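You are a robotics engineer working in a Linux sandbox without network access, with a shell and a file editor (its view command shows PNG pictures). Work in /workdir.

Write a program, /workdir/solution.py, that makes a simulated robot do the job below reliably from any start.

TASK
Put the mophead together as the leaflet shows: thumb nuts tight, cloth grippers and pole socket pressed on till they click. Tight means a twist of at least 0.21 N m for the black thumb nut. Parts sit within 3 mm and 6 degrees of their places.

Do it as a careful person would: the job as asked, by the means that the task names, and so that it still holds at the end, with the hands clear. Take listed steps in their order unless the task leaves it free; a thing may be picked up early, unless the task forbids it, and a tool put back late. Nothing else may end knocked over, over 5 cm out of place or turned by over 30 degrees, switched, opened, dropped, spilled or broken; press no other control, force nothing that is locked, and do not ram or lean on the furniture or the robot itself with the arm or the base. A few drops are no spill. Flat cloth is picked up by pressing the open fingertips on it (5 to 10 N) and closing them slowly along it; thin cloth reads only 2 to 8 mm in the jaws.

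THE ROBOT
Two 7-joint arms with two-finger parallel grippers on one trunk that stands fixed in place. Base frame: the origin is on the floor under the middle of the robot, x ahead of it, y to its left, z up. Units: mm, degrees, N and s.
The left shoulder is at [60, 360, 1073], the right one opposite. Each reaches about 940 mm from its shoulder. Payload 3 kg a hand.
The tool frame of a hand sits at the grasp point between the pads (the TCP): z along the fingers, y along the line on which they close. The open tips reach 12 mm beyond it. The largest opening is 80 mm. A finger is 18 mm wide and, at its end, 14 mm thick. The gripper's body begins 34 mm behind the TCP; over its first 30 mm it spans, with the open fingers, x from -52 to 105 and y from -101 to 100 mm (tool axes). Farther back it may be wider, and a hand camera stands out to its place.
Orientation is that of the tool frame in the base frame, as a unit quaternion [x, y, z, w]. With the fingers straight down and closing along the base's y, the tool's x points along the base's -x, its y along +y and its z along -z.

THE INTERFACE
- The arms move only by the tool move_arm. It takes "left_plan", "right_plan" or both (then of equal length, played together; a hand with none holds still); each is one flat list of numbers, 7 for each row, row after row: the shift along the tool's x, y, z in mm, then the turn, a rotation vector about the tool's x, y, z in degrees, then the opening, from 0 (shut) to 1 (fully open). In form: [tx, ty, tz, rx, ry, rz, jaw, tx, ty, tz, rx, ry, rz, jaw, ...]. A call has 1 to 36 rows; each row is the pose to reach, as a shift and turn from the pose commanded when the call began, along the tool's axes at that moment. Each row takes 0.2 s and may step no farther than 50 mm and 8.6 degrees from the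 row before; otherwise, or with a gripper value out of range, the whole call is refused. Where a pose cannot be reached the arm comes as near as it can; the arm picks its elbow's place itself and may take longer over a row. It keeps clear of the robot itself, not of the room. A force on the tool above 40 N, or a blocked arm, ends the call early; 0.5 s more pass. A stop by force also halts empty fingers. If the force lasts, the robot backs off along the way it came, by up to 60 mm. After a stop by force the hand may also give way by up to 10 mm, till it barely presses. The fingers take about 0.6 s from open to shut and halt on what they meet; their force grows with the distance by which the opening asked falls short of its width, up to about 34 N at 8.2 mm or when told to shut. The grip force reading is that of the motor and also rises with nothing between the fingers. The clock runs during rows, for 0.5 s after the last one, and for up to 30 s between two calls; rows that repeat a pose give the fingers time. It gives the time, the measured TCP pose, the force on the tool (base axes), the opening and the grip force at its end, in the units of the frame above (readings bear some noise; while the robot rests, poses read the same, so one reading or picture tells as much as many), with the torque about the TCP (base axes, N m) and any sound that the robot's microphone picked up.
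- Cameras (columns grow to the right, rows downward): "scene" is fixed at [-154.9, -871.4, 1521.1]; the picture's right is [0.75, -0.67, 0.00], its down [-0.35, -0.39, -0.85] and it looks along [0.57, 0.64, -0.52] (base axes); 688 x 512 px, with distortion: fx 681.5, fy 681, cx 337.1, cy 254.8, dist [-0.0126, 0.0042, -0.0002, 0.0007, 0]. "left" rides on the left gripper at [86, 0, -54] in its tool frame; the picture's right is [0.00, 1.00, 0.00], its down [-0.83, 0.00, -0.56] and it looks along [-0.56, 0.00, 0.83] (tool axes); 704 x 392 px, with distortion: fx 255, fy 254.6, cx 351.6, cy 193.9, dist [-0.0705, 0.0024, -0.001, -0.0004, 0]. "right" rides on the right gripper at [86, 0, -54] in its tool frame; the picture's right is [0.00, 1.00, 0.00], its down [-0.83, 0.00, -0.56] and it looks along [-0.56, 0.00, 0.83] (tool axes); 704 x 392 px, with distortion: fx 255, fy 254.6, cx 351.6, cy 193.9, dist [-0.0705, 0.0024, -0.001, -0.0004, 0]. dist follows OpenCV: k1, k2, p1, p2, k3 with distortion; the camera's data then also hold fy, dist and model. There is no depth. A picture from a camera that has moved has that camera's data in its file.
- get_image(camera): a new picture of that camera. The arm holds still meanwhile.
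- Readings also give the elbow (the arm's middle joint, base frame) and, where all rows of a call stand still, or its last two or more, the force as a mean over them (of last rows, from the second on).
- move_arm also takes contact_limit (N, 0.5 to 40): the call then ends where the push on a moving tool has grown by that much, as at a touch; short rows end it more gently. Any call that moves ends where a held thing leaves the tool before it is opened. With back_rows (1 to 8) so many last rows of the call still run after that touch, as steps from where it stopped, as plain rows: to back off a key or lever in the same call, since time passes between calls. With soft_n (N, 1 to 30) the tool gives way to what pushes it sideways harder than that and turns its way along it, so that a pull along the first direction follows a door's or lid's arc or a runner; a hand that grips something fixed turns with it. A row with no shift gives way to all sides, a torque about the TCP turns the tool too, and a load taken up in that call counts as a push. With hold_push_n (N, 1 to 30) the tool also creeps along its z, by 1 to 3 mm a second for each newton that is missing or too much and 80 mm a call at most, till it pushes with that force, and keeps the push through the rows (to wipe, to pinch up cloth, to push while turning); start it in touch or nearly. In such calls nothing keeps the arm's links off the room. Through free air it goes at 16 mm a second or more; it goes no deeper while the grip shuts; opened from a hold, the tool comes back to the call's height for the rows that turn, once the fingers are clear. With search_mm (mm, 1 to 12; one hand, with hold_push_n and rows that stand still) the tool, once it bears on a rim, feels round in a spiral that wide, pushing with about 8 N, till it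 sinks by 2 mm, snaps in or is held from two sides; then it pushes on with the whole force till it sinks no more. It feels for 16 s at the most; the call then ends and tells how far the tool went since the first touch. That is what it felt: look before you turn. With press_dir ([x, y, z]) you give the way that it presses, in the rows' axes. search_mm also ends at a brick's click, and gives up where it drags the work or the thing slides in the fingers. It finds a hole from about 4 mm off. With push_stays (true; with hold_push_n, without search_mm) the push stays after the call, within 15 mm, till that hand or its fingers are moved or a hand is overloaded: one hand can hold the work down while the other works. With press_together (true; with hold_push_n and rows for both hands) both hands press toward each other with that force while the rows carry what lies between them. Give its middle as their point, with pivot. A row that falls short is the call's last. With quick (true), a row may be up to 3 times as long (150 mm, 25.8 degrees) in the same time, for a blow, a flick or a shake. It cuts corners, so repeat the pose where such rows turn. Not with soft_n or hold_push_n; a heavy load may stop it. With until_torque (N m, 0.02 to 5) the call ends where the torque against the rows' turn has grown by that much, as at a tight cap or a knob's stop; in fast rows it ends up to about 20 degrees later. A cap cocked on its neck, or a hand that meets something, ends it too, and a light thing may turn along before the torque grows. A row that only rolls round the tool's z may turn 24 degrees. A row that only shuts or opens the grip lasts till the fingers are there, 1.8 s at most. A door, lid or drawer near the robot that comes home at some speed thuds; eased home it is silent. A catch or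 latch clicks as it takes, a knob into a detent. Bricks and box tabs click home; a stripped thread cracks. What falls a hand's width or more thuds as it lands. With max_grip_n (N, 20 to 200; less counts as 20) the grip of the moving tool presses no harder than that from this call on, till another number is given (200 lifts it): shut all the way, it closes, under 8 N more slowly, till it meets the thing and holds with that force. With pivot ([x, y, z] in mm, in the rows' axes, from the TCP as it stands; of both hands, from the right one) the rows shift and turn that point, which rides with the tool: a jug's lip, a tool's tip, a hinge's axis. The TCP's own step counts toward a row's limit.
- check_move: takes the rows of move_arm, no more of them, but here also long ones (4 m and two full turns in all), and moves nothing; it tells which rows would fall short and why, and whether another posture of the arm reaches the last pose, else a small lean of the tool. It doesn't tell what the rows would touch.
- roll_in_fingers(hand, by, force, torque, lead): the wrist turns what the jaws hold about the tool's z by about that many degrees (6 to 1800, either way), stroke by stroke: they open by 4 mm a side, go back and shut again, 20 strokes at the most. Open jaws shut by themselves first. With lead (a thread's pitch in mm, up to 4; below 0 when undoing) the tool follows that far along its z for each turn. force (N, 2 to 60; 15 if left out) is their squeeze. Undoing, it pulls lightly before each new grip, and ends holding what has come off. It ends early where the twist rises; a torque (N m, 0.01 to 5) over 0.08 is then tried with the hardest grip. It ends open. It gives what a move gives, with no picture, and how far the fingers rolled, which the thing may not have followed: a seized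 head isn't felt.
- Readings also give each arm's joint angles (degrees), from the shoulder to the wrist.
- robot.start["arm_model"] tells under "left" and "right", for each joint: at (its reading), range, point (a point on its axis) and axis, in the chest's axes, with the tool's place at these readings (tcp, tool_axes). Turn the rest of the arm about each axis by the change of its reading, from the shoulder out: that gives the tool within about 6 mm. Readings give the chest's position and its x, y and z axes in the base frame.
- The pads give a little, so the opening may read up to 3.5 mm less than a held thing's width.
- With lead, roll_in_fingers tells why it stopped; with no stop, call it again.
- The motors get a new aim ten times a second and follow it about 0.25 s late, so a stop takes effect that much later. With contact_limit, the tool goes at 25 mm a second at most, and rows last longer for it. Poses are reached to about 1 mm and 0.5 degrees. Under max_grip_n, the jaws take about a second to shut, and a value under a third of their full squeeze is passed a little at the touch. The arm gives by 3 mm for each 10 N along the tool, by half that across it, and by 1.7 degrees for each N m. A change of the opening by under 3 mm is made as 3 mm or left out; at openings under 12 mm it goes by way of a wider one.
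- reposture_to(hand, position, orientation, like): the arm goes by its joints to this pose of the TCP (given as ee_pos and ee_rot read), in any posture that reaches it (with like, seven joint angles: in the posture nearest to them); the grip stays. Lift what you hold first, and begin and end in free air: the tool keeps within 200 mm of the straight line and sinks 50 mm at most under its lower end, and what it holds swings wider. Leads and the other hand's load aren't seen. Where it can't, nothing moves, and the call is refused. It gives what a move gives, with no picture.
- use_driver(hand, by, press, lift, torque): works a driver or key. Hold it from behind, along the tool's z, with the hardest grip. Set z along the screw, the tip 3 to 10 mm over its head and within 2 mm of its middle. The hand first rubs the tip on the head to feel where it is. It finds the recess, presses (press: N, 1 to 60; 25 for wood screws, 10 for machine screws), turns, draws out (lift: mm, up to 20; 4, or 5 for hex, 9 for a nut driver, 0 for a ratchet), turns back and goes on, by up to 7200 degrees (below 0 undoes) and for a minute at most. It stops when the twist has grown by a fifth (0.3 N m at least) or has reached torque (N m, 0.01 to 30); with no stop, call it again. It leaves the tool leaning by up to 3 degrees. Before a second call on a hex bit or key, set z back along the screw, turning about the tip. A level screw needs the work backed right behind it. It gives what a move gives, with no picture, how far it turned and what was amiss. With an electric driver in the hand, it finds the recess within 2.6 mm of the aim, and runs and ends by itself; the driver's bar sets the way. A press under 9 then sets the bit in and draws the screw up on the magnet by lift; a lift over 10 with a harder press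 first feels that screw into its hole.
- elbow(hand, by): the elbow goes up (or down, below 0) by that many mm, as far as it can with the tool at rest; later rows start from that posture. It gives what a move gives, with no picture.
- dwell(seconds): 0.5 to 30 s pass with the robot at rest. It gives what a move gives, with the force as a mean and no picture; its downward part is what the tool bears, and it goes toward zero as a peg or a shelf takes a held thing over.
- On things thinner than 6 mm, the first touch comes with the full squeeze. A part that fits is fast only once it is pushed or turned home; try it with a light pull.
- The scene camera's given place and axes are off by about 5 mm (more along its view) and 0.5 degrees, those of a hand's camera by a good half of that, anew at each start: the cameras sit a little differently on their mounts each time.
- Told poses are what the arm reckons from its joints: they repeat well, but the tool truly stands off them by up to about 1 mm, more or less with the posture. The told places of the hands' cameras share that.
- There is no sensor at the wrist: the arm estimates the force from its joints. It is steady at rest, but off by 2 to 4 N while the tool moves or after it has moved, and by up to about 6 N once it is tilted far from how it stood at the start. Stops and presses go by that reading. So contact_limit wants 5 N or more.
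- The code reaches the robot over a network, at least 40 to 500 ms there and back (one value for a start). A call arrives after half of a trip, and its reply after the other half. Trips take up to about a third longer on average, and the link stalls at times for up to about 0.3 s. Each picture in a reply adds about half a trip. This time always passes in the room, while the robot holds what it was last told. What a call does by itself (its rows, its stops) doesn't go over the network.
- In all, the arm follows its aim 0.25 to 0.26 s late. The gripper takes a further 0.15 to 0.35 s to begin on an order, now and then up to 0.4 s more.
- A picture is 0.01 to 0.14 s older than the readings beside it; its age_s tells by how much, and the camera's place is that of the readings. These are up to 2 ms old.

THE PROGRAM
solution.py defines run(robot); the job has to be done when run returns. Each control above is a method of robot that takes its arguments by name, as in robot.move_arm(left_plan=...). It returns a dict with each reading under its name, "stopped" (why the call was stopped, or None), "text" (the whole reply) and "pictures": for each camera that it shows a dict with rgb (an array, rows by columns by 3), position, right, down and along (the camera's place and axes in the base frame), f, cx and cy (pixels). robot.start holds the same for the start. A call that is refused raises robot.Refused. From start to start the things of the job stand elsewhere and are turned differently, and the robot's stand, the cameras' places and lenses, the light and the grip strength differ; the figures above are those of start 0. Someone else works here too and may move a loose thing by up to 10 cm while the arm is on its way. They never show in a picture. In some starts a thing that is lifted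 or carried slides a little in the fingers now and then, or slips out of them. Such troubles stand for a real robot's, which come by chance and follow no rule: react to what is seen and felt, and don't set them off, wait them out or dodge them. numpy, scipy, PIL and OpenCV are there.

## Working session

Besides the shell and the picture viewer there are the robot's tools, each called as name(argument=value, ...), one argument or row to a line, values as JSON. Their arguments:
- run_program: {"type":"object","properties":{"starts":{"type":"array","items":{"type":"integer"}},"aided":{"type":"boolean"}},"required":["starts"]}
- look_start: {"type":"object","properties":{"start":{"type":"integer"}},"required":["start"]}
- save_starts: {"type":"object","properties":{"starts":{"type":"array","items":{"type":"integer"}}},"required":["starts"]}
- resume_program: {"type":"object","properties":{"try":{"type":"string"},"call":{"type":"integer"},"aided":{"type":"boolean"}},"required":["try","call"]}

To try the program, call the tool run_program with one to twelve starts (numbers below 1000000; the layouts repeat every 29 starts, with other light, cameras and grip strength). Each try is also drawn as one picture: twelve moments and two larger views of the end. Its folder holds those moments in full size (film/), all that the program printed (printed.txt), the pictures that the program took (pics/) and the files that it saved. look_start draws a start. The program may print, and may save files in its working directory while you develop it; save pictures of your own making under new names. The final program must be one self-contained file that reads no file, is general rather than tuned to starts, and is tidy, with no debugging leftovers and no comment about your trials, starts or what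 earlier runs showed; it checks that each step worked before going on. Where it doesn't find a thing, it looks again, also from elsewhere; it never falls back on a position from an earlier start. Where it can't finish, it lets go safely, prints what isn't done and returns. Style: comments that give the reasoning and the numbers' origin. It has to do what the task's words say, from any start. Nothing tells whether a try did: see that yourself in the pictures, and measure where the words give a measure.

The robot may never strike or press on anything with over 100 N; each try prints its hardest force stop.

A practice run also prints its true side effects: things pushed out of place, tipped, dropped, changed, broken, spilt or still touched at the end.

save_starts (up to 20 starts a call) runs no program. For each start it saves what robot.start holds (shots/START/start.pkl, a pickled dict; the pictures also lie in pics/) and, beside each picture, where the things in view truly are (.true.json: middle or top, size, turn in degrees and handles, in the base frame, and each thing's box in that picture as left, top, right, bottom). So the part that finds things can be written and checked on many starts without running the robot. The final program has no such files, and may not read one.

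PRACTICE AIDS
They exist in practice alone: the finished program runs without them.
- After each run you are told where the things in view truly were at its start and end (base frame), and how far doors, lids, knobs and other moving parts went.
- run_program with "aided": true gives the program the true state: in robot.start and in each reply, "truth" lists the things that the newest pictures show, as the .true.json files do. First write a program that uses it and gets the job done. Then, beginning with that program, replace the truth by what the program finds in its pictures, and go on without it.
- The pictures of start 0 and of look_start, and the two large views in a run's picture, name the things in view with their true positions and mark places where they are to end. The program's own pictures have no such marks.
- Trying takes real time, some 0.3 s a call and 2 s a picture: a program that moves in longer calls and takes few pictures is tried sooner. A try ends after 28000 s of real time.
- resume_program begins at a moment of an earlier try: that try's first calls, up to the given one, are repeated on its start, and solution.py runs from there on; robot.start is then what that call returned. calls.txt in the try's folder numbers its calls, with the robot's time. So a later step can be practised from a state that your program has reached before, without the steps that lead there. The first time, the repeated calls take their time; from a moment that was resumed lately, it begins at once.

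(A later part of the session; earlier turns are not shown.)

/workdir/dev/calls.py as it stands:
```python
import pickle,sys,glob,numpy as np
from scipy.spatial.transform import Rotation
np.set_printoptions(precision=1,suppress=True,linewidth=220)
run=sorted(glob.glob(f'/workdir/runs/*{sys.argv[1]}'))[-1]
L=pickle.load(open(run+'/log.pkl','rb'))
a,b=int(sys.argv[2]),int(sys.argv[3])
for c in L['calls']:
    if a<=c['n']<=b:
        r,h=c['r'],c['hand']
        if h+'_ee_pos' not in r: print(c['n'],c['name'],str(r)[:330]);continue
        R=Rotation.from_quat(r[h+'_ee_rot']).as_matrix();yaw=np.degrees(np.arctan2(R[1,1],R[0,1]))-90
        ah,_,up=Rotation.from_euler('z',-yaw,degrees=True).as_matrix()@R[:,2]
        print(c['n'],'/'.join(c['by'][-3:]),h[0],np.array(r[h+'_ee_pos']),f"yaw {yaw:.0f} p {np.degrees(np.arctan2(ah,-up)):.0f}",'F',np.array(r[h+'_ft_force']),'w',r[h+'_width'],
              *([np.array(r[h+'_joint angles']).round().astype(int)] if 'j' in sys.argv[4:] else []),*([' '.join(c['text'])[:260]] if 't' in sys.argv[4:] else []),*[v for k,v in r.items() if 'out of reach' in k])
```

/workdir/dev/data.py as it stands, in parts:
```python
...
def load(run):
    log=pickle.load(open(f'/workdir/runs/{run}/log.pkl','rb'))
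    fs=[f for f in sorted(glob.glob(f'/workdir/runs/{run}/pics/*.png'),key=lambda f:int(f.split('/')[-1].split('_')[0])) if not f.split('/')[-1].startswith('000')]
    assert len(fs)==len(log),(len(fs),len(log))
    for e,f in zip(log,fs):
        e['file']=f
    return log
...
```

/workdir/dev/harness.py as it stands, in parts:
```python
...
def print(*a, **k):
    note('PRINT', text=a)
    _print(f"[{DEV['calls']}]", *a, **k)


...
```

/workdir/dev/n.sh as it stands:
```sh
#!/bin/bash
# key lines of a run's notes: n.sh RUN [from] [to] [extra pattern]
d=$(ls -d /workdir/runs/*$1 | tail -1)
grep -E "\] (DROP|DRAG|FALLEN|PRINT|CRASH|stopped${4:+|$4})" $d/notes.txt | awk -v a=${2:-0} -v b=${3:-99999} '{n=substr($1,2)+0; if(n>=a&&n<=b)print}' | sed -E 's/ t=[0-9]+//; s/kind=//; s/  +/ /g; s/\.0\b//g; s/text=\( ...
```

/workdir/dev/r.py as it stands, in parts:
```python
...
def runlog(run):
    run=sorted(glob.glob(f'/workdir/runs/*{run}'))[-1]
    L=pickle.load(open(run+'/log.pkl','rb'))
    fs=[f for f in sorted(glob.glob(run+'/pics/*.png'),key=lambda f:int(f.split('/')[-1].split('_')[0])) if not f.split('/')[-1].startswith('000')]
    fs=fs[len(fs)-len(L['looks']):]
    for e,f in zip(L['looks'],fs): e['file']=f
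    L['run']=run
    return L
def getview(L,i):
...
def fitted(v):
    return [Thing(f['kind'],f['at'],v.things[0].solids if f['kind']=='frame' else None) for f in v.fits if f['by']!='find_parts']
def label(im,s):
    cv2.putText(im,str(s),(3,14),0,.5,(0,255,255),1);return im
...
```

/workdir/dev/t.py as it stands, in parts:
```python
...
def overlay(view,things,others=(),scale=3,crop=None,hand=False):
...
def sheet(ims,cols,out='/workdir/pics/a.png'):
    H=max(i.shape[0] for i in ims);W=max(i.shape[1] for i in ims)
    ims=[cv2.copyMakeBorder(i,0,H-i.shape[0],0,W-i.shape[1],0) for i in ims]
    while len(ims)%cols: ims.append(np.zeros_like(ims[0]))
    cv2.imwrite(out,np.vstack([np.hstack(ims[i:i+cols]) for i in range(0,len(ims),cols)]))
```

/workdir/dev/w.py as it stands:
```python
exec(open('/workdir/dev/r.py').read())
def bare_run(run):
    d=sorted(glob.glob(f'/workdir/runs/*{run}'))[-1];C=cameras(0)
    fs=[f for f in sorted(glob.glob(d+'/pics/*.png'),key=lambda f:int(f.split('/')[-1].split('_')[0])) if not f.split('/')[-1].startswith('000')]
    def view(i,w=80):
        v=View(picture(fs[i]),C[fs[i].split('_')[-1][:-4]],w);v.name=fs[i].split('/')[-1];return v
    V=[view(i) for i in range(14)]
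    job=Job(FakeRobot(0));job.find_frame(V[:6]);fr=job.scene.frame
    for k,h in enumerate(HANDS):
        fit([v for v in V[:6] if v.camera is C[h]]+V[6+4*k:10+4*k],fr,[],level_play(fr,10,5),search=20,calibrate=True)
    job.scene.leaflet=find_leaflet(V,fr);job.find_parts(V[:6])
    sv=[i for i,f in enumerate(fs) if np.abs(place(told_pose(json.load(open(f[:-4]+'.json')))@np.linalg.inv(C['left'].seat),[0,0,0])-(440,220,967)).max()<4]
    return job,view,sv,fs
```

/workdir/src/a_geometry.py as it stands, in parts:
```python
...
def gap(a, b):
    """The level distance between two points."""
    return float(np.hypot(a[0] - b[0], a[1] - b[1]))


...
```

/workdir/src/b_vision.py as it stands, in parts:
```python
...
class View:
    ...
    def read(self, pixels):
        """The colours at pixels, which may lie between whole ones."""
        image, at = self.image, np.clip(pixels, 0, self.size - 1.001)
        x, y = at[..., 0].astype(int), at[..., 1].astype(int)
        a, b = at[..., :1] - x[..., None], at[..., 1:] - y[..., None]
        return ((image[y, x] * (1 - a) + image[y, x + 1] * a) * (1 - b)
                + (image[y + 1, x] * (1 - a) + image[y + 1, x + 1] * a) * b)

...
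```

run_program(
  starts=[2024,2026,2028,2003],
  aided=true,
)

```text
start 2024: the program ran to its end; ended at 1784 s after 834 calls; force stops 0; side effects: none; picture: runs/032_start2024/film.png
truly, at the start (base frame, mm): mop frame middle [495.0, 69.0, 764.0], turned -92.0 degrees; swivel post middle [383.0, 226.0, 768.0], turned -167.0 degrees; keeper plate middle [378.0, 110.0, 756.0], turned -68.0 degrees; yellow marker ring middle [457.0, -106.0, 746.0], turned 47.0 degrees; pole socket middle [370.0, -18.0, 754.0], turned 55.0 degrees; black thumb nut middle [288.0, 72.0, 746.0], turned 177.0 degrees; black thumb nut middle [606.0, 157.0, 746.0], turned -36.0 degrees; cloth gripper middle [456.0, 337.0, 748.0], turned 138.0 degrees; cloth gripper middle [603.0, 50.0, 748.0], turned -25.0 degrees; cloth gripper middle [362.0, 363.0, 748.0], turned -172.0 degrees; cloth gripper middle [301.0, -140.0, 748.0], turned 0.0 degrees; new filter middle [550.0, 390.0, 770.0], turned -90.0 degrees; scrap tray middle [660.0, 355.0, 755.0], turned -90.0 degrees; vacuum motor unit middle [630.0, 500.0, 808.0], turned -90.0 degrees; wooden rest middle [378.0, 110.0, 746.0], turned -68.0 degrees; mophead leaflet middle [743.0, 52.0, 873.0], turned -91.0 degrees
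truly, at the end (base frame, mm): mop frame middle [497.0, 71.0, 764.0], turned -91.0 degrees; swivel post middle [497.0, 71.0, 783.0], turned 90.0 degrees; keeper plate middle [497.0, 72.0, 773.0], turned 89.0 degrees; yellow marker ring middle [457.0, -106.0, 746.0], turned 47.0 degrees; pole socket middle [319.0, -102.0, 754.0], turned 164.0 degrees; black thumb nut middle [381.0, 38.0, 746.0], turned 1.0 degrees; black thumb nut middle [496.0, 23.0, 783.0], turned -122.0 degrees; cloth gripper middle [473.0, 174.0, 756.0], turned 8.0 degrees; cloth gripper middle [521.0, -33.0, 756.0], turned -86.0 degrees; cloth gripper middle [525.0, 173.0, 756.0], turned 110.0 degrees; cloth gripper middle [469.0, -31.0, 756.0], turned -32.0 degrees; vacuum motor unit middle [630.0, 500.0, 808.0], turned -90.0 degrees; new filter middle [550.0, 390.0, 770.0], turned -90.0 degrees; clogged filter middle [700.0, 590.0, 770.0], turned -90.0 degrees; scrap tray middle [660.0, 355.0, 755.0], turned -90.0 degrees
[93] Looking again: the cloth gripper slipped out of the left hand.
[168] Looking again: the cloth gripper is not where it was seen.
[192] Looking again: the cloth gripper slipped out of the left hand.
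[249] Looking again: the post slipped out of the left hand.
[304] Looking again: the post slipped out of the right hand.
[353] Looking again: the plate slipped out of the left hand.
[432] Looking again: the plate slipped out of the left hand.
[509] Looking again: the nut slipped out of the left hand.
[686] Looking again: the nut is not where it was seen.
[707] Looking again: the nut is not where it was seen.
[725] Looking again: the nut is not where it was seen.
[746] Looking again: the socket is not where it was seen.
[766] Looking again: the nut is not where it was seen.
[784] Looking again: the nut is not where it was seen.
[824] Looking again: the nut is not where it was seen.
[834] Not done: nut, ring, socket
END calls 834 time 1784.3 cpu 342 looks 181

start 2026: the program ran to its end; ended at 692 s after 327 calls; force stops 0; side effects: none; picture: runs/032_start2026/film.png
truly, at the start (base frame, mm): mop frame middle [526.0, -77.0, 764.0], turned -84.0 degrees; swivel post middle [535.0, 116.0, 768.0], turned -6.0 degrees; keeper plate middle [383.0, 25.0, 756.0], turned -95.0 degrees; yellow marker ring middle [661.0, -173.0, 746.0], turned -173.0 degrees; pole socket middle [377.0, -153.0, 754.0], turned 87.0 degrees; black thumb nut middle [644.0, 118.0, 746.0], turned -147.0 degrees; black thumb nut middle [637.0, -66.0, 746.0], turned 91.0 degrees; cloth gripper middle [429.0, -176.0, 748.0], turned 3.0 degrees; cloth gripper middle [359.0, 164.0, 748.0], turned 88.0 degrees; cloth gripper middle [394.0, -236.0, 748.0], turned -97.0 degrees; cloth gripper middle [648.0, -120.0, 748.0], turned 30.0 degrees; new filter middle [600.0, 290.0, 770.0], turned -90.0 degrees; scrap tray middle [710.0, 255.0, 755.0], turned -90.0 degrees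; vacuum motor unit middle [680.0, 400.0, 808.0], turned -90.0 degrees; crevice nozzle middle [830.0, 220.0, 762.0], turned -90.0 degrees; foam sleeve middle [830.0, 290.0, 762.0], turned -90.0 degrees
truly, at the end (base frame, mm): mop frame middle [526.0, -77.0, 764.0], turned -84.0 degrees; swivel post middle [559.0, 138.0, 768.0], turned -164.0 degrees; keeper plate middle [383.0, 25.0, 756.0], turned -95.0 degrees; yellow marker ring middle [661.0, -173.0, 746.0], turned -173.0 degrees; pole socket middle [377.0, -153.0, 754.0], turned 87.0 degrees; black thumb nut middle [644.0, 118.0, 746.0], turned -147.0 degrees; black thumb nut middle [637.0, -66.0, 746.0], turned 91.0 degrees; cloth gripper middle [563.0, -177.0, 756.0], turned 54.0 degrees; cloth gripper middle [540.0, 28.0, 756.0], turned 98.0 degrees; cloth gripper middle [511.0, -183.0, 756.0], turned -106.0 degrees; cloth gripper middle [489.0, 22.0, 756.0], turned 161.0 degrees; new filter middle [600.0, 290.0, 770.0], turned -90.0 degrees; vacuum motor unit middle [680.0, 400.0, 808.0], turned -90.0 degrees; scrap tray middle [710.0, 255.0, 755.0], turned -90.0 degrees; clogged filter middle [750.0, 490.0, 770.0], turned -90.0 degrees; dust cup middle [830.0, 455.0, 790.0], turned -90.0 degrees
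[97] Looking again: the cloth gripper slipped out of the left hand.
[163] Looking again: the cloth gripper slipped out of the right hand.
[222] Looking again: the post slipped out of the left hand.
[270] Looking again: the left hand does not reach [ 400.  520. 1040.].
[279] Looking again: the left hand does not reach [440. 220. 967.].
[288] Looking again: the left hand does not reach [440. 220. 967.].
[297] Looking again: the left hand does not reach [440. 220. 967.].
[306] Looking again: the left hand does not reach [440. 220. 967.].
[315] Looking again: the left hand does not reach [440. 220. 967.].
[327] Not done: post, plate, nut, nut, ring, socket
END calls 327 time 691.5 cpu 119 looks 67

start 2028: the program ran to its end; ended at 1970 s after 939 calls; force stops 0; side effects: none; picture: runs/032_start2028/film.png
truly, at the start (base frame, mm): mop frame middle [586.0, -75.0, 764.0], turned -87.0 degrees; swivel post middle [515.0, 136.0, 768.0], turned -174.0 degrees; keeper plate middle [456.0, -38.0, 756.0], turned -114.0 degrees; yellow marker ring middle [469.0, -147.0, 746.0], turned -123.0 degrees; pole socket middle [394.0, -162.0, 754.0], turned -61.0 degrees; black thumb nut middle [573.0, 208.0, 746.0], turned -26.0 degrees; black thumb nut middle [688.0, -10.0, 746.0], turned -46.0 degrees; cloth gripper middle [429.0, 92.0, 748.0], turned -60.0 degrees; cloth gripper middle [660.0, 129.0, 748.0], turned -30.0 degrees; cloth gripper middle [503.0, 212.0, 748.0], turned 17.0 degrees; cloth gripper middle [468.0, -207.0, 748.0], turned 97.0 degrees; new filter middle [650.0, 290.0, 770.0], turned -90.0 degrees; wooden rest middle [456.0, -38.0, 746.0], turned -114.0 degrees; scrap tray middle [760.0, 255.0, 755.0], turned -90.0 degrees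; vacuum motor unit middle [730.0, 400.0, 808.0], turned -90.0 degrees; mophead leaflet middle [844.0, -66.0, 873.0], turned -88.0 degrees
truly, at the end (base frame, mm): 
[103] Looking again: the cloth gripper slipped out of the left hand.
[126] Looking again: the jaws closed to 0.0 mm where the cloth gripper was.
[183] Looking again: the cloth gripper slipped out of the left hand.
[286] Looking again: the post slipped out of the left hand.
[327] Looking again: the post slipped out of the right hand.
[398] Looking again: the plate slipped out of the right hand.
[453] Looking again: the plate slipped out of the right hand.
[563] Looking again: the nut slipped out of the right hand.
[762] Looking again: the nut is not where it was seen.
[792] Looking again: the nut is not where it was seen.
[824] Looking again: the nut is not where it was seen.
[876] Looking again: the nut is not where it was seen.
[895] Looking again: the nut is not where it was seen.
[917] Looking again: the nut is not where it was seen.
[937] Looking again: the nut is not where it was seen.
[939] Not done: nut, ring, socket
END calls 939 time 1970.2 cpu 375 looks 207

start 2003: the program ran to its end; ended at 3713 s after 1774 calls; force stops 2, the hardest at 49 N; side effects: none; picture: runs/032_start2003/film.png
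truly, at the start (base frame, mm): mop frame middle [524.0, 120.0, 764.0], turned -93.0 degrees; swivel post middle [527.0, 361.0, 768.0], turned 91.0 degrees; keeper plate middle [410.0, 102.0, 756.0], turned -96.0 degrees; yellow marker ring middle [364.0, -59.0, 746.0], turned -105.0 degrees; pole socket middle [333.0, 36.0, 754.0], turned -101.0 degrees; black thumb nut middle [399.0, 270.0, 746.0], turned -119.0 degrees; black thumb nut middle [330.0, -112.0, 746.0], turned 120.0 degrees; cloth gripper middle [343.0, 197.0, 748.0], turned 39.0 degrees; cloth gripper middle [648.0, 244.0, 748.0], turned -67.0 degrees; cloth gripper middle [578.0, 351.0, 748.0], turned 28.0 degrees; cloth gripper middle [510.0, -75.0, 748.0], turned 133.0 degrees; new filter middle [600.0, 440.0, 770.0], turned -90.0 degrees; wooden rest middle [410.0, 102.0, 746.0], turned -96.0 degrees; scrap tray middle [710.0, 405.0, 755.0], turned -90.0 degrees; vacuum motor unit middle [680.0, 550.0, 808.0], turned -90.0 degrees; mophead leaflet middle [802.0, 82.0, 873.0], turned -91.0 degrees
truly, at the end (base frame, mm): mop frame middle [514.0, 90.0, 764.0], turned -93.0 degrees; keeper plate middle [514.0, 91.0, 773.0], turned -92.0 degrees; yellow marker ring middle [515.0, 89.0, 783.0], turned -130.0 degrees; pole socket middle [515.0, 90.0, 825.0], turned 106.0 degrees; black thumb nut middle [511.0, 42.0, 783.0], turned -127.0 degrees; black thumb nut middle [517.0, 138.0, 783.0], turned -96.0 degrees; cloth gripper middle [482.0, -11.0, 756.0], turned -10.0 degrees; cloth gripper middle [546.0, 191.0, 756.0], turned -73.0 degrees; cloth gripper middle [494.0, 194.0, 756.0], turned -25.0 degrees; cloth gripper middle [534.0, -14.0, 756.0], turned 115.0 degrees; new filter middle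 [600.0, 440.0, 770.0], turned -90.0 degrees; vacuum motor unit middle [680.0, 550.0, 808.0], turned -90.0 degrees; dosing cup middle [605.0, 745.0, 768.0], turned -90.0 degrees; scrap tray middle [710.0, 405.0, 755.0], turned -90.0 degrees
[106] Looking again: the cloth gripper slipped out of the left hand.
[177] Looking again: the cloth gripper slipped out of the left hand.
[234] Looking again: the post slipped out of the left hand.
[307] Looking again: the post slipped out of the left hand.
[351] Looking again: the left hand does not reach [482. 315. 830.].
[443] Looking again: the left hand does not reach [467. 320. 830.].
[560] Looking again: the plate slipped out of the right hand.
[638] Looking again: the plate slipped out of the right hand.
[709] Looking again: the plate slipped out of the left hand.
[743] Looking again: the jaws closed to 8.1 mm where the plate was.
[803] Looking again: the jaws closed to 8.1 mm where the plate was.
[842] Looking again: the jaws closed to 8.1 mm where the plate was.
[980] Looking again: the nut slipped out of the left hand.
[1167] Looking again: the nut slipped out of the left hand.
[1550] Looking again: the ring slipped out of the left hand.
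[1626] Looking again: the socket slipped out of the left hand.
[1659] Looking again: the socket slipped out of the left hand.
[1704] Looking again: the socket slipped out of the left hand.
[1774] The mophead is put together.
END calls 1774 time 3712.8 cpu 731 looks 348
```

```bash
cd /workdir; python dev/calls.py 032_start2026 258 277 j t | sed 's/stops so far: 0//' | cut -c1-300
```

```text
258 set_down/travel/go l [551.6 128.6 829.4] yaw 1 p 4 F [-1.  -0.5 -0.6] w 16.8 [  6  23  18 130 -20  25  42] 
259 set_down/travel/go l [558.4 140.  837.1] yaw -69 p 45 F [-0.7 -2.2  0.8] w 16.5 [-22  43  25 122 -98 -27  28] 
260 fetch/set_down/go l [557.9 139.  807.8] yaw -69 p 45 F [-0.5 -2.8 -0.1] w 16.5 [-28  49  30 122 -95 -21  19] 
261 fetch/set_down/lower l [558.7 139.1 789.7] yaw -69 p 45 F [-0.8 -2.5  2.6] w 16.5 [-30  53  32 123 -90 -19  12] stopped in row 8 (left hand): the force on the tool changed by as much as was asked; the commanded pose now lies on the row's line, as far along as the tool got
262 set_down/let_go/grip l [558.7 139.1 789.7] yaw -69 p 45 F [-0.7 -2.4  2.4] w 27.6 [-30  53  32 123 -90 -19  12] 
263 set_down/withdraw/go l [558.  139.2 839.5] yaw -69 p 45 F [-0.1 -1.7  0.7] w 27.6 [ -27   44   30  122 -103  -23   31] 
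264 check_move {'stopped': None, 'left hand would fall short': 'row 1, 2, 3, 4, 5, 6 (row 1: joint 6, 7 at its end (1 is at the shoulder); short by 9.0 mm and 20.0 degrees; another posture of the arm reaches the last pose)'}
265 check_move {'stopped': None, 'left hand would fall short': 'row 1, 2, 3, 4, 5, 6 (row 1: joint 5, 6 at its end (1 is at the shoulder); short by 10.0 mm and 23.0 degrees; another posture of the arm reaches the last pose)'}
266 check_move {'stopped': None, 'left hand would fall short': 'row 1, 2, 3, 4, 5, 6 (row 1: joint 5, 6 at its end (1 is at the shoulder); short by 10.0 mm and 19.0 degrees; another posture of the arm reaches the last pose)'}
267 check_move {'stopped': None, 'left hand would fall short': 'row 1, 2, 3, 4, 5, 6 (row 1: joint 6, 7 at its end (1 is at the shoulder); short by 9.0 mm and 22.0 degrees; another posture of the arm reaches the last pose)'}
268 park/travel/go l [463.6 366.8 956.6] yaw -28 p 18 F [ 0.7 -1.5 -0.4] w 27.6 [  30    4  -42  133 -153  -33  119]  row 8 (row 8: joint 6, 7 at its end (1 is at the shoulder); short by 33.0 mm and 6.0 degrees)
269 park/travel/go l [462.2 368.8 957.9] yaw -27 p 18 F [-1.3  0.1  0.3] w 27.6 [  30    4  -42  133 -154  -33  120]  row 1 (row 1: joint 6, 7 at its end (1 is at the shoulder); short by 34.0 mm and 6.0 degrees)
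270 park/travel/go l [460.5 371.6 958. ] yaw -27 p 18 F [-0.9  0.2  0.2] w 27.6 [  30    3  -43  133 -154  -33  120]  row 1 (row 1: joint 6, 7 at its end (1 is at the shoulder); short by 34.0 mm and 6.0 degrees)
271 park/travel/go l [459.8 372.8 957.7] yaw -27 p 18 F [-0.3  0.3  0.3] w 27.6 [  30    3  -43  133 -154  -33  120]  row 1 (row 1: joint 6, 7 at its end (1 is at the shoulder); short by 35.0 mm and 6.0 degrees)
272 park/travel/go l [458.6 375.1 957.6] yaw -26 p 18 F [-1.4 -1.3 -0.5] w 27.6 [  33    3  -46  134 -154  -32  120]  row 1 (row 1: joint 6, 7 at its end (1 is at the shoulder); short by 33.0 mm and 6.0 degrees)
273 park/travel/go l [457.4 377.2 957.6] yaw -26 p 18 F [-1.4 -0.7  0.4] w 27.6 [  35    3  -49  134 -154  -32  120]  row 1 (row 1: joint 6, 7 at its end (1 is at the shoulder); short by 33.0 mm and 6.0 degrees)
274 park/travel/go l [455.2 381.  957.9] yaw -25 p 18 F [ 0.8 -0.9  0.5] w 27.6 [  49    4  -64  134 -151  -33  118]  row 1 (row 1: joint 6, 7 at its end (1 is at the shoulder); short by 31.0 mm and 6.0 degrees)
275 park/travel/go l [454.3 383.  958.3] yaw -25 p 18 F [-2.1 -2.  -0.9] w 27.6 [  49    3  -64  134 -152  -33  119]  row 1 (row 1: joint 6, 7 at its end (1 is at the shoulder); short by 32.0 mm and 6.0 degrees)
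276 park/travel/go l [453.  385.4 958.4] yaw -24 p 18 F [-1.3 -1.6 -0.5] w 27.6 [  52    3  -67  134 -153  -33  120]  row 1 (row 1: joint 6, 7 at its end (1 is at the shoulder); short by 31.0 mm and 6.0 degrees)
277 survey/travel/go l [453.1 385.4 958.3] yaw -24 p 18 F [-1.3 -1.6 -0.5] w 27.6 [  52    3  -67  134 -153  -33  120]  row 1 (row 1: joint 6, 7 at its end (1 is at the shoulder); short by 18.0 mm and 6.0 degrees)
```

```bash
cd /workdir && dev/n.sh 032_start2024 680 790 "PLAN|locate" | head -24; echo; dev/n.sh 032_start2028 755 880 "PLAN|locate" | head -24
```

```text
[684] PLAN nut tilt=0.00 hand=left grasp=[382.1 37.5 754.8 -60. 0. ] width=28 next=[498.1 119.7 791.8 -76.2 0. ] clearance=3.15
[686] locate nut look=137 share=0.48 n=118 at=[381.8 37.9 746. ] moved=[-0.3 0.4 0. ] err=[ 0.8 -0.1 0. ]
[686] PRINT the nut is not where it was seen.',)
[705] PLAN nut tilt=0.00 hand=right grasp=[382.1 37.4 754.8 120. 0. ] width=28 next=[498.6 118.5 791.8 43.7 0. ] clearance=2.93
[707] locate nut look=144 share=0.48 n=118 at=[381.4 38.6 746. ] moved=[-0.8 1.2 0. ] err=[0.4 0.6 0. ]
[707] PRINT the nut is not where it was seen.',)
[723] PLAN nut tilt=0.00 hand=left grasp=[381.8 38.8 756.8 -75. 15. ] width=28 next=[498.6 119.9 793.8 -91.2 15. ] clearance=7.00
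[725] locate nut look=151 share=0.46 n=130 at=[381.9 38. 746. ] moved=[-0.3 0.4 0. ] err=[ 0.9 -0. 0. ]
[725] PRINT the nut is not where it was seen.',)
[744] PLAN socket tilt=90.00 hand=left grasp=[ 370.7 -17.5 756.3 -124.6 0. ] width=28 next=None clearance=26.60
[746] locate socket look=158 share=0.66 n=211 at=[369.6 -18.6 754. ] moved=[-0.5 -0.3 0. ] err=[-0.4 -0.6 0. ]
[746] PRINT the socket is not where it was seen.',)
[764] PLAN nut tilt=0.00 hand=left grasp=[382. 37.7 754.8 -60. 0. ] width=28 next=[498.7 118.9 791.8 -76.2 0. ] clearance=3.00
[766] locate nut look=165 share=0.51 n=118 at=[381.5 38. 746. ] moved=[-0.5 0.3 0. ] err=[ 0.5 -0. 0. ]
[766] PRINT the nut is not where it was seen.',)
[782] PLAN nut tilt=0.00 hand=right grasp=[382.2 37.3 754.8 120. 0. ] width=28 next=[498.7 118.4 791.8 43.8 0. ] clearance=3.05
[784] locate nut look=172 share=0.48 n=119 at=[381.6 38.5 746. ] moved=[-0.5 1.3 0. ] err=[0.6 0.5 0. ]
[784] PRINT the nut is not where it was seen.',)

[759] PLAN nut tilt=90.00 hand=left grasp=[ 729.7 -52.7 759.7 -174.6 -40. ] width=28 next=30 clearance=2.16
[762] locate nut look=148 share=0.58 n=65 at=[736.1 -52.1 754.1] moved=[ 0.3 -0. 0. ] err=[ 0.1 -0.1 0.1]
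[762] PRINT the nut is not where it was seen.',)
[789] FALLEN nut looks=[155, 156, 157] spot=[737.4 -51.5 756.6] score=0.85 at=[735.4 -51.6 754.2] tilt=90.00 true=([736, -52, 754], 90)
[790] PLAN nut tilt=90.00 hand=right grasp=[729.2 -52.2 759.7 185.6 -40. ] width=28 next=30 clearance=2.60
[792] locate nut look=158 share=0.61 n=64 at=[735.3 -52.1 754.2] moved=[-0.1 -0.4 0. ] err=[-0.7 -0.1 0.2]
[792] PRINT the nut is not where it was seen.',)
[817] FALLEN nut looks=[165, 166, 167] spot=[737.8 -52.4 757.3] score=0.92 at=[735.7 -52.3 754.2] tilt=90.00 true=([736, -52, 754], 90)
[821] PLAN nut tilt=90.00 hand=left grasp=[ 729.5 -53. 759.7 -174. -40. ] width=28 next=30 clearance=3.20
[824] locate nut look=168 share=0.65 n=65 at=[736. -52.1 754.2] moved=[0.3 0.3 0. ] err=[-0. -0.1 0.2]
[824] PRINT the nut is not where it was seen.',)
[851] FALLEN nut looks=[175, 176, 177] spot=[737.6 -51.2 756.6] score=0.92 at=[735.6 -52. 754.2] tilt=90.00 true=([736, -52, 754], 90)
[853] DRAG nut at=[735.6 -52. 754.2] tilt=90.00 stance=[735.6 -52. 780.7 2.1 0. ] shift=[-30. -1.1 0. ]
[855] locate nut look=178 share=0.99 n=88 at=[735.4 -52.1 754.2] moved=[-0.1 -0.1 0. ] err=[-0.6 -0.1 0.2]
[857] touch by=['make_room', 'drag', 'lower'] hand=right z=778.80 force=[-2.6, -0.7, 0.4] stopped=True w=0.00 went=[]
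[874] PLAN nut tilt=0.00 hand=right grasp=[724.4 -53.9 756.8 0. 15. ] width=28 next=[581.3 -33.6 793.8 62.1 15. ] clearance=3.37
[876] locate nut look=185 share=0.46 n=127 at=[724.6 -54.1 746. ] moved=[-1.1 -0.2 0. ] err=None
[876] PRINT the nut is not where it was seen.',)
```

```bash
cd /workdir && cat > /tmp/w14.py <<'E'
exec(open('/workdir/dev/w.py').read())
ims=[]
for run,looks in (('032_start2024',(137,151,158)),('032_start2028',(148,168,185))):
    L=runlog(run)
    for i in looks:
        v=getview(L,i);T=fitted(v)
        o=[t for t in v.things if gap(t.middle,T[0].middle)>6]
        ims.append(label(overlay(v,T,o,crop='auto',scale=4),i))
sheet(ims,3)
E
python /tmp/w14.py
```

```text
(no output)
```

View /workdir/pics/a.png

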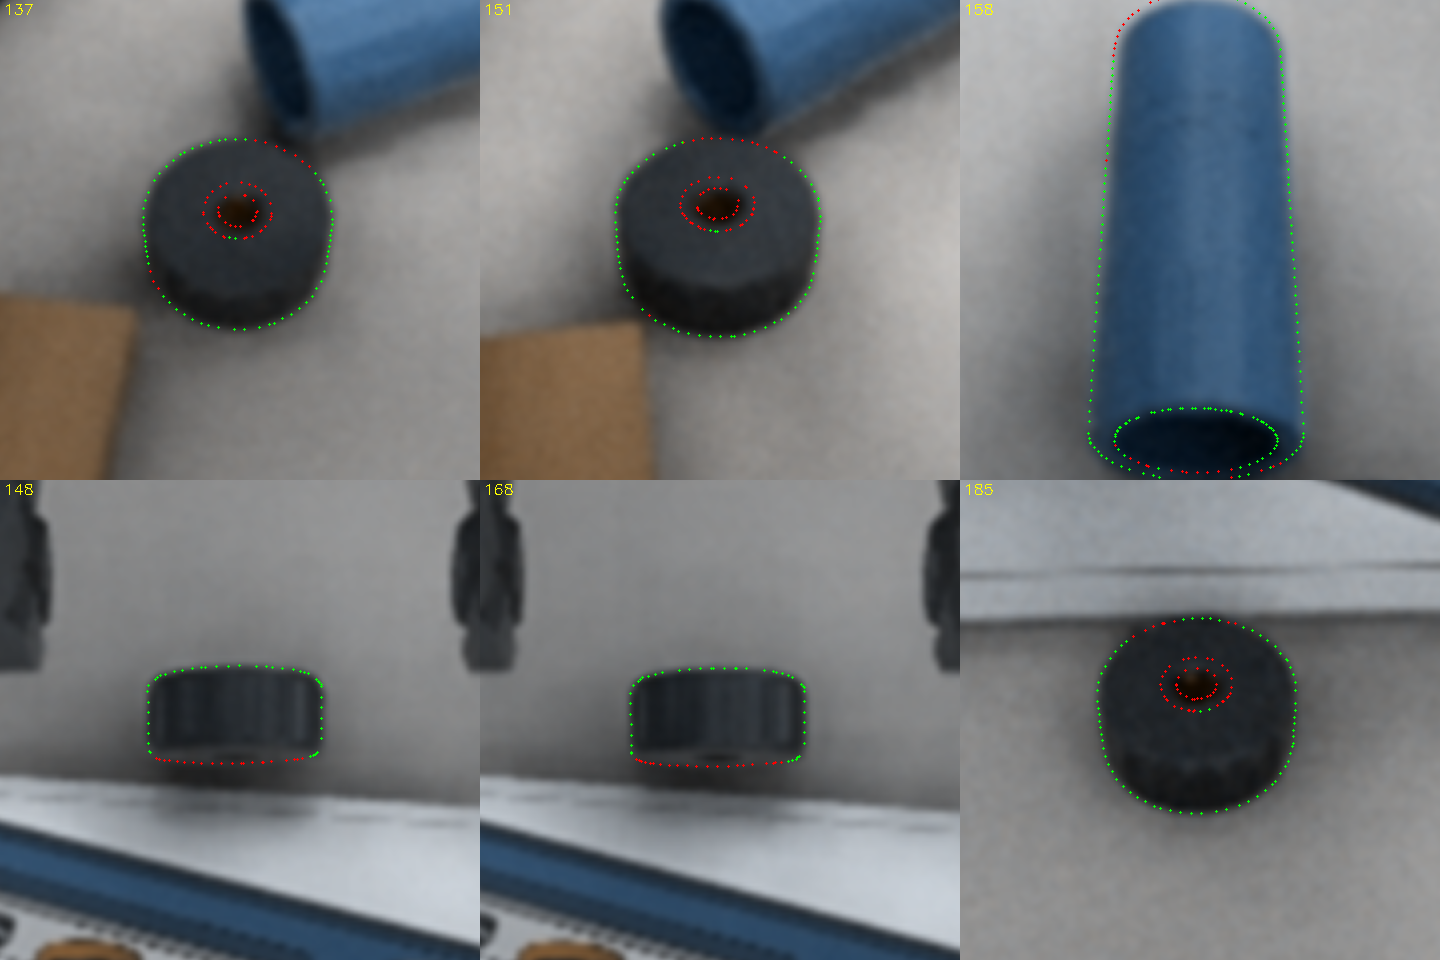

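```bash
cd /workdir && python dev/calls.py 032_start2003 346 351 j t | sed 's/stops so far: 0//' | cut -c1-250; dev/n.sh 032_start2003 560 980 "PLAN" | cut -c1-170; cat > /tmp/w15.py <<'E'
import pickle,sys,glob,numpy as np,collections
from scipy.spatial.transform import Rotation
for run in sorted(glob.glob('/workdir/runs/02[56]*')+glob.glob('/workdir/runs/032*')):
    L=pickle.load(open(run+'/log.pkl','rb'));seen={}
    for c in L['calls']:
        r,h=c['r'],c['hand']
        if h+'_joint angles' not in r or c['name']!='move_arm': continue
        j=r[h+'_joint angles']
        if j[5]<0:
            k=[b for b in c['by'] if b not in('go','travel','settle','grip','fetch','mount','withdraw','lower','let_go')][-1:]
            if str(k) not in seen or abs(j[4])>abs(seen[str(k)][0]): seen[str(k)]=(round(j[4]),round(j[5]))
    if seen: print(run[-14:],seen)
E
python /tmp/w15.py
```

```text
346 set_down/withdraw/go l [470.6 320.6 830.2] yaw -21 p 0 F [ 0.   0.4 -0.9] w 27.8 [-99 -25 114 150  52  29 -52] 
347 check_move {'stopped': None, 'every row is in reach': ''}
348 take/travel/go l [476.1 317.3 830.4] yaw -114 p -23 F [ 0.7 -0.1 -0.8] w 30.7 [ -93  -29  114  155   13   12 -103] 
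349 take/travel/go l [480.4 314.6 831.3] yaw -177 p -39 F [ 1.2 -0.8 -1.5] w 30.7 [-157  -10  164  147 -163   16   -7]  row 10 (row 10: joint 3, 5 at its end (1 is at the shoulder); short by 2.0 mm and 4.0 degrees)
350 take/travel/go l [479.6 313.5 831.4] yaw -177 p -39 F [ 1.3 -0.5 -1.8] w 30.7 [-157  -10  164  147 -164   16   -6]  row 1 (row 1: joint 3, 5 at its end (1 is at the shoulder); short by 1.0 mm and 6.0 degrees)
351 take/travel/go l [480.1 312.4 832.1] yaw -178 p -39 F [ 0.5 -0.2 -0.9] w 30.7 [-156  -10  163  148 -164   17   -7]  row 1 (row 1: joint 3, 5 at its end (1 is at the shoulder); short by 2.0 mm and 6.0 degrees)
[560] PRINT the plate slipped out of the right hand.',)
[588] FALLEN plate looks=[118, 119, 120] spot=[456. 112.4 762.2] score=0.95 at=[455.6 110.3 753.1] tilt=21.46 true=([456, 110, 753], 22)
[590] DRAG plate at=[455.6 110.3 753.1] tilt=21.46 stance=[455.6 110.3 772.6 -3.6 0. ] shift=[ -35.3 -145.8 0. ]
[594] touch by=['make_room', 'drag', 'lower'] hand=left z=772.80 force=[-0.7, 0.1, 1.5] stopped=True w=0.00 went=[]
[624] FALLEN plate looks=[128, 129, 130] spot=[424.5 3.1 759. ] score=0.89 at=[426.4 -0.6 744. ] tilt=0.00 true=([426, -1, 744], 0)
[626] PLAN plate tilt=0.00 hand=right grasp=[424.7 -25.6 754.8 86.1 0. ] width=42 next=[521.6 94.2 783.8 86.4 0. ] clearance=6.90
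[636] DROP plate at=[470.9 29.6 856.1 85.8 -0. ] rim=-1.97
[638] PRINT the plate slipped out of the right hand.',)
[666] FALLEN plate looks=[138, 139, 140] spot=[457.8 59.7 761.4] score=0.88 at=[458.6 60.4 754.7] tilt=28.27 true=([459, 60, 754], 28)
[668] DRAG plate at=[458.6 60.4 754.7] tilt=28.27 stance=[458.6 60.4 775.1 -93.9 0. ] shift=[ -33.6 -135.9 0. ]
[672] touch by=['make_room', 'drag', 'lower'] hand=left z=778.10 force=[-1.4, 0.9, 4.2] stopped=True w=0.00 went=[]
[700] FALLEN plate looks=[148, 149, 150] spot=[429.9 -43. 763.6] score=0.89 at=[427.8 -47.2 744. ] tilt=0.00 true=([428, -48, 744], 0)
[702] PLAN plate tilt=0.00 hand=left grasp=[427.8 -47.2 754.8 -96.1 0. ] width=42 next=[523.1 118.6 783.8 -93.2 0. ] clearance=6.84
[709] stopped why=stopped in row 6 (left hand): the held thing left the tool; the commanded pose is now the measured one by=['mount', 'put', 'travel', 'go']
[709] PRINT the plate slipped out of the left hand.',)
[736] FALLEN plate looks=[158, 159, 160] spot=[499.1 105. 767.6] score=0.82 at=[497.7 96.9 773.6] tilt=49.10 true=([498, 96, 774], 50)
[737] PLAN plate tilt=49.10 hand=right grasp=[491.1 45.9 780.9 86.4 15. ] width=42 next=None clearance=2.52
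[743] PRINT the jaws closed to 8.1 mm where the plate was.',)
[771] FALLEN plate looks=[168, 169, 170] spot=[486.9 102.6 773. ] score=0.43 at=[495.9 95. 779.4] tilt=78.66 true=([494, 97, 776], 90)
[771] FALLEN plate looks=[168, 169, 170] spot=[442.7 176.5 765.2] score=0.22 at=[447.2 180. 777.1] tilt=76.72 true=([494, 97, 776], 90)
[784] FALLEN plate looks=[171, 172, 173] spot=[487.4 -30.3 763.1] score=0.18 at=[488.8 -36.4 751.9] tilt=15.79 true=([494, 97, 776], 90)
[784] FALLEN plate looks=[171, 172, 173] spot=[394.1 -3.2 766.1] score=0.03 at=[383.7 -5. 773.7] tilt=65.81 true=([494, 97, 776], 90)
[796] FALLEN plate looks=[174, 175, 176] spot=[495.5 104.3 771.7] score=0.81 at=[494.3 97.1 776.3] tilt=89.37 true=([494, 97, 776], 90)
[797] PLAN plate tilt=89.37 hand=right grasp=[487. 48.7 780.7 86.6 -15. ] width=42 next=None clearance=2.31
[803] PRINT the jaws closed to 8.1 mm where the plate was.',)
[832] FALLEN plate looks=[184, 185, 186] spot=[479.9 111.4 773.2] score=0.66 at=[488.8 99.4 777.7] tilt=89.73 true=([489, 97, 776], 90)
[834] PLAN plate tilt=89.73 hand=right grasp=[481.3 48.4 782.1 86.6 15. ] width=42 next=None clearance=3.11
[842] PRINT the jaws closed to 8.1 mm where the plate was.',)
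[871] FALLEN plate looks=[194, 195, 196] spot=[473.8 106.6 771.6] score=0.77 at=[484. 98.7 777.6] tilt=89.81 true=([484, 98, 776], 90)
[875] DRAG plate at=[484. 98.7 777.6] tilt=89.81 stance=[484. 98.7 810.9 -63.3 0. ] shift=[ -82.3 -125.4 0. ]
[879] touch by=['make_room', 'drag', 'lower'] hand=left z=809.20 force=[-0.4, -0.7, 0.6] stopped=True w=0.00 went=[]
[911] FALLEN plate looks=[204, 205, 206] spot=[437.2 52.3 758.8] score=0.70 at=[436.2 51.8 744. ] tilt=0.00 true=([437, 51, 744], 180)
[913] DRAG plate at=[436.2 51.8 744. ] tilt=0.00 stance=[436.2 51.8 760.4 -2.9 0. ] shift=[-22.3 -97.5 0. ]
[917] touch by=['make_room', 'drag', 'lower'] hand=left z=760.30 force=[1.1, -0.9, 1.6] stopped=True w=0.00 went=[]
[946] FALLEN plate looks=[214, 215, 216] spot=[416.5 -41.7 763.9] score=0.90 at=[414.3 -45.9 744. ] tilt=0.00 true=([414, -47, 744], 180)
[947] PLAN plate tilt=0.00 hand=right grasp=[408. -95.5 754.8 82.8 0. ] width=42 next=[512.1 37.2 783.8 87. -0. ] clearance=7.01
[962] touch by=['mount', 'put', 'lower'] hand=right z=773.77 force=[-0.6, 0.7, -1.7] stopped=True w=41.40 went=[]
[969] PLAN nut tilt=0.00 hand=left grasp=[ 330.5 -111.1 754.8 -105. 0. ] width=28 next=[511.4 41.6 791.8 -77.9 0. ] clearance=30.00
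[978] DROP nut at=[ 434.8 -22. 826.3 -105.1 -0. ] rim=24.68
[980] PRINT the nut slipped out of the left hand.',)
ns/025_start18 {"['set_down']": (-30, -3)}
ns/026_start20 {"['set_down']": (-12, 0)}
ns/026_start22 {"['set_down']": (-5, -8)}
uns/026_start9 {"['set_down']": (-47, -15)}
/032_start2003 {"['set_down']": (-63, -10)}
/032_start2024 {"['take']": (10, -5), "['set_down']": (12, -1)}
/032_start2026 {"['set_down']": (-103, -23), "['park']": (-154, -33), "['survey']": (-153, -33)}
```

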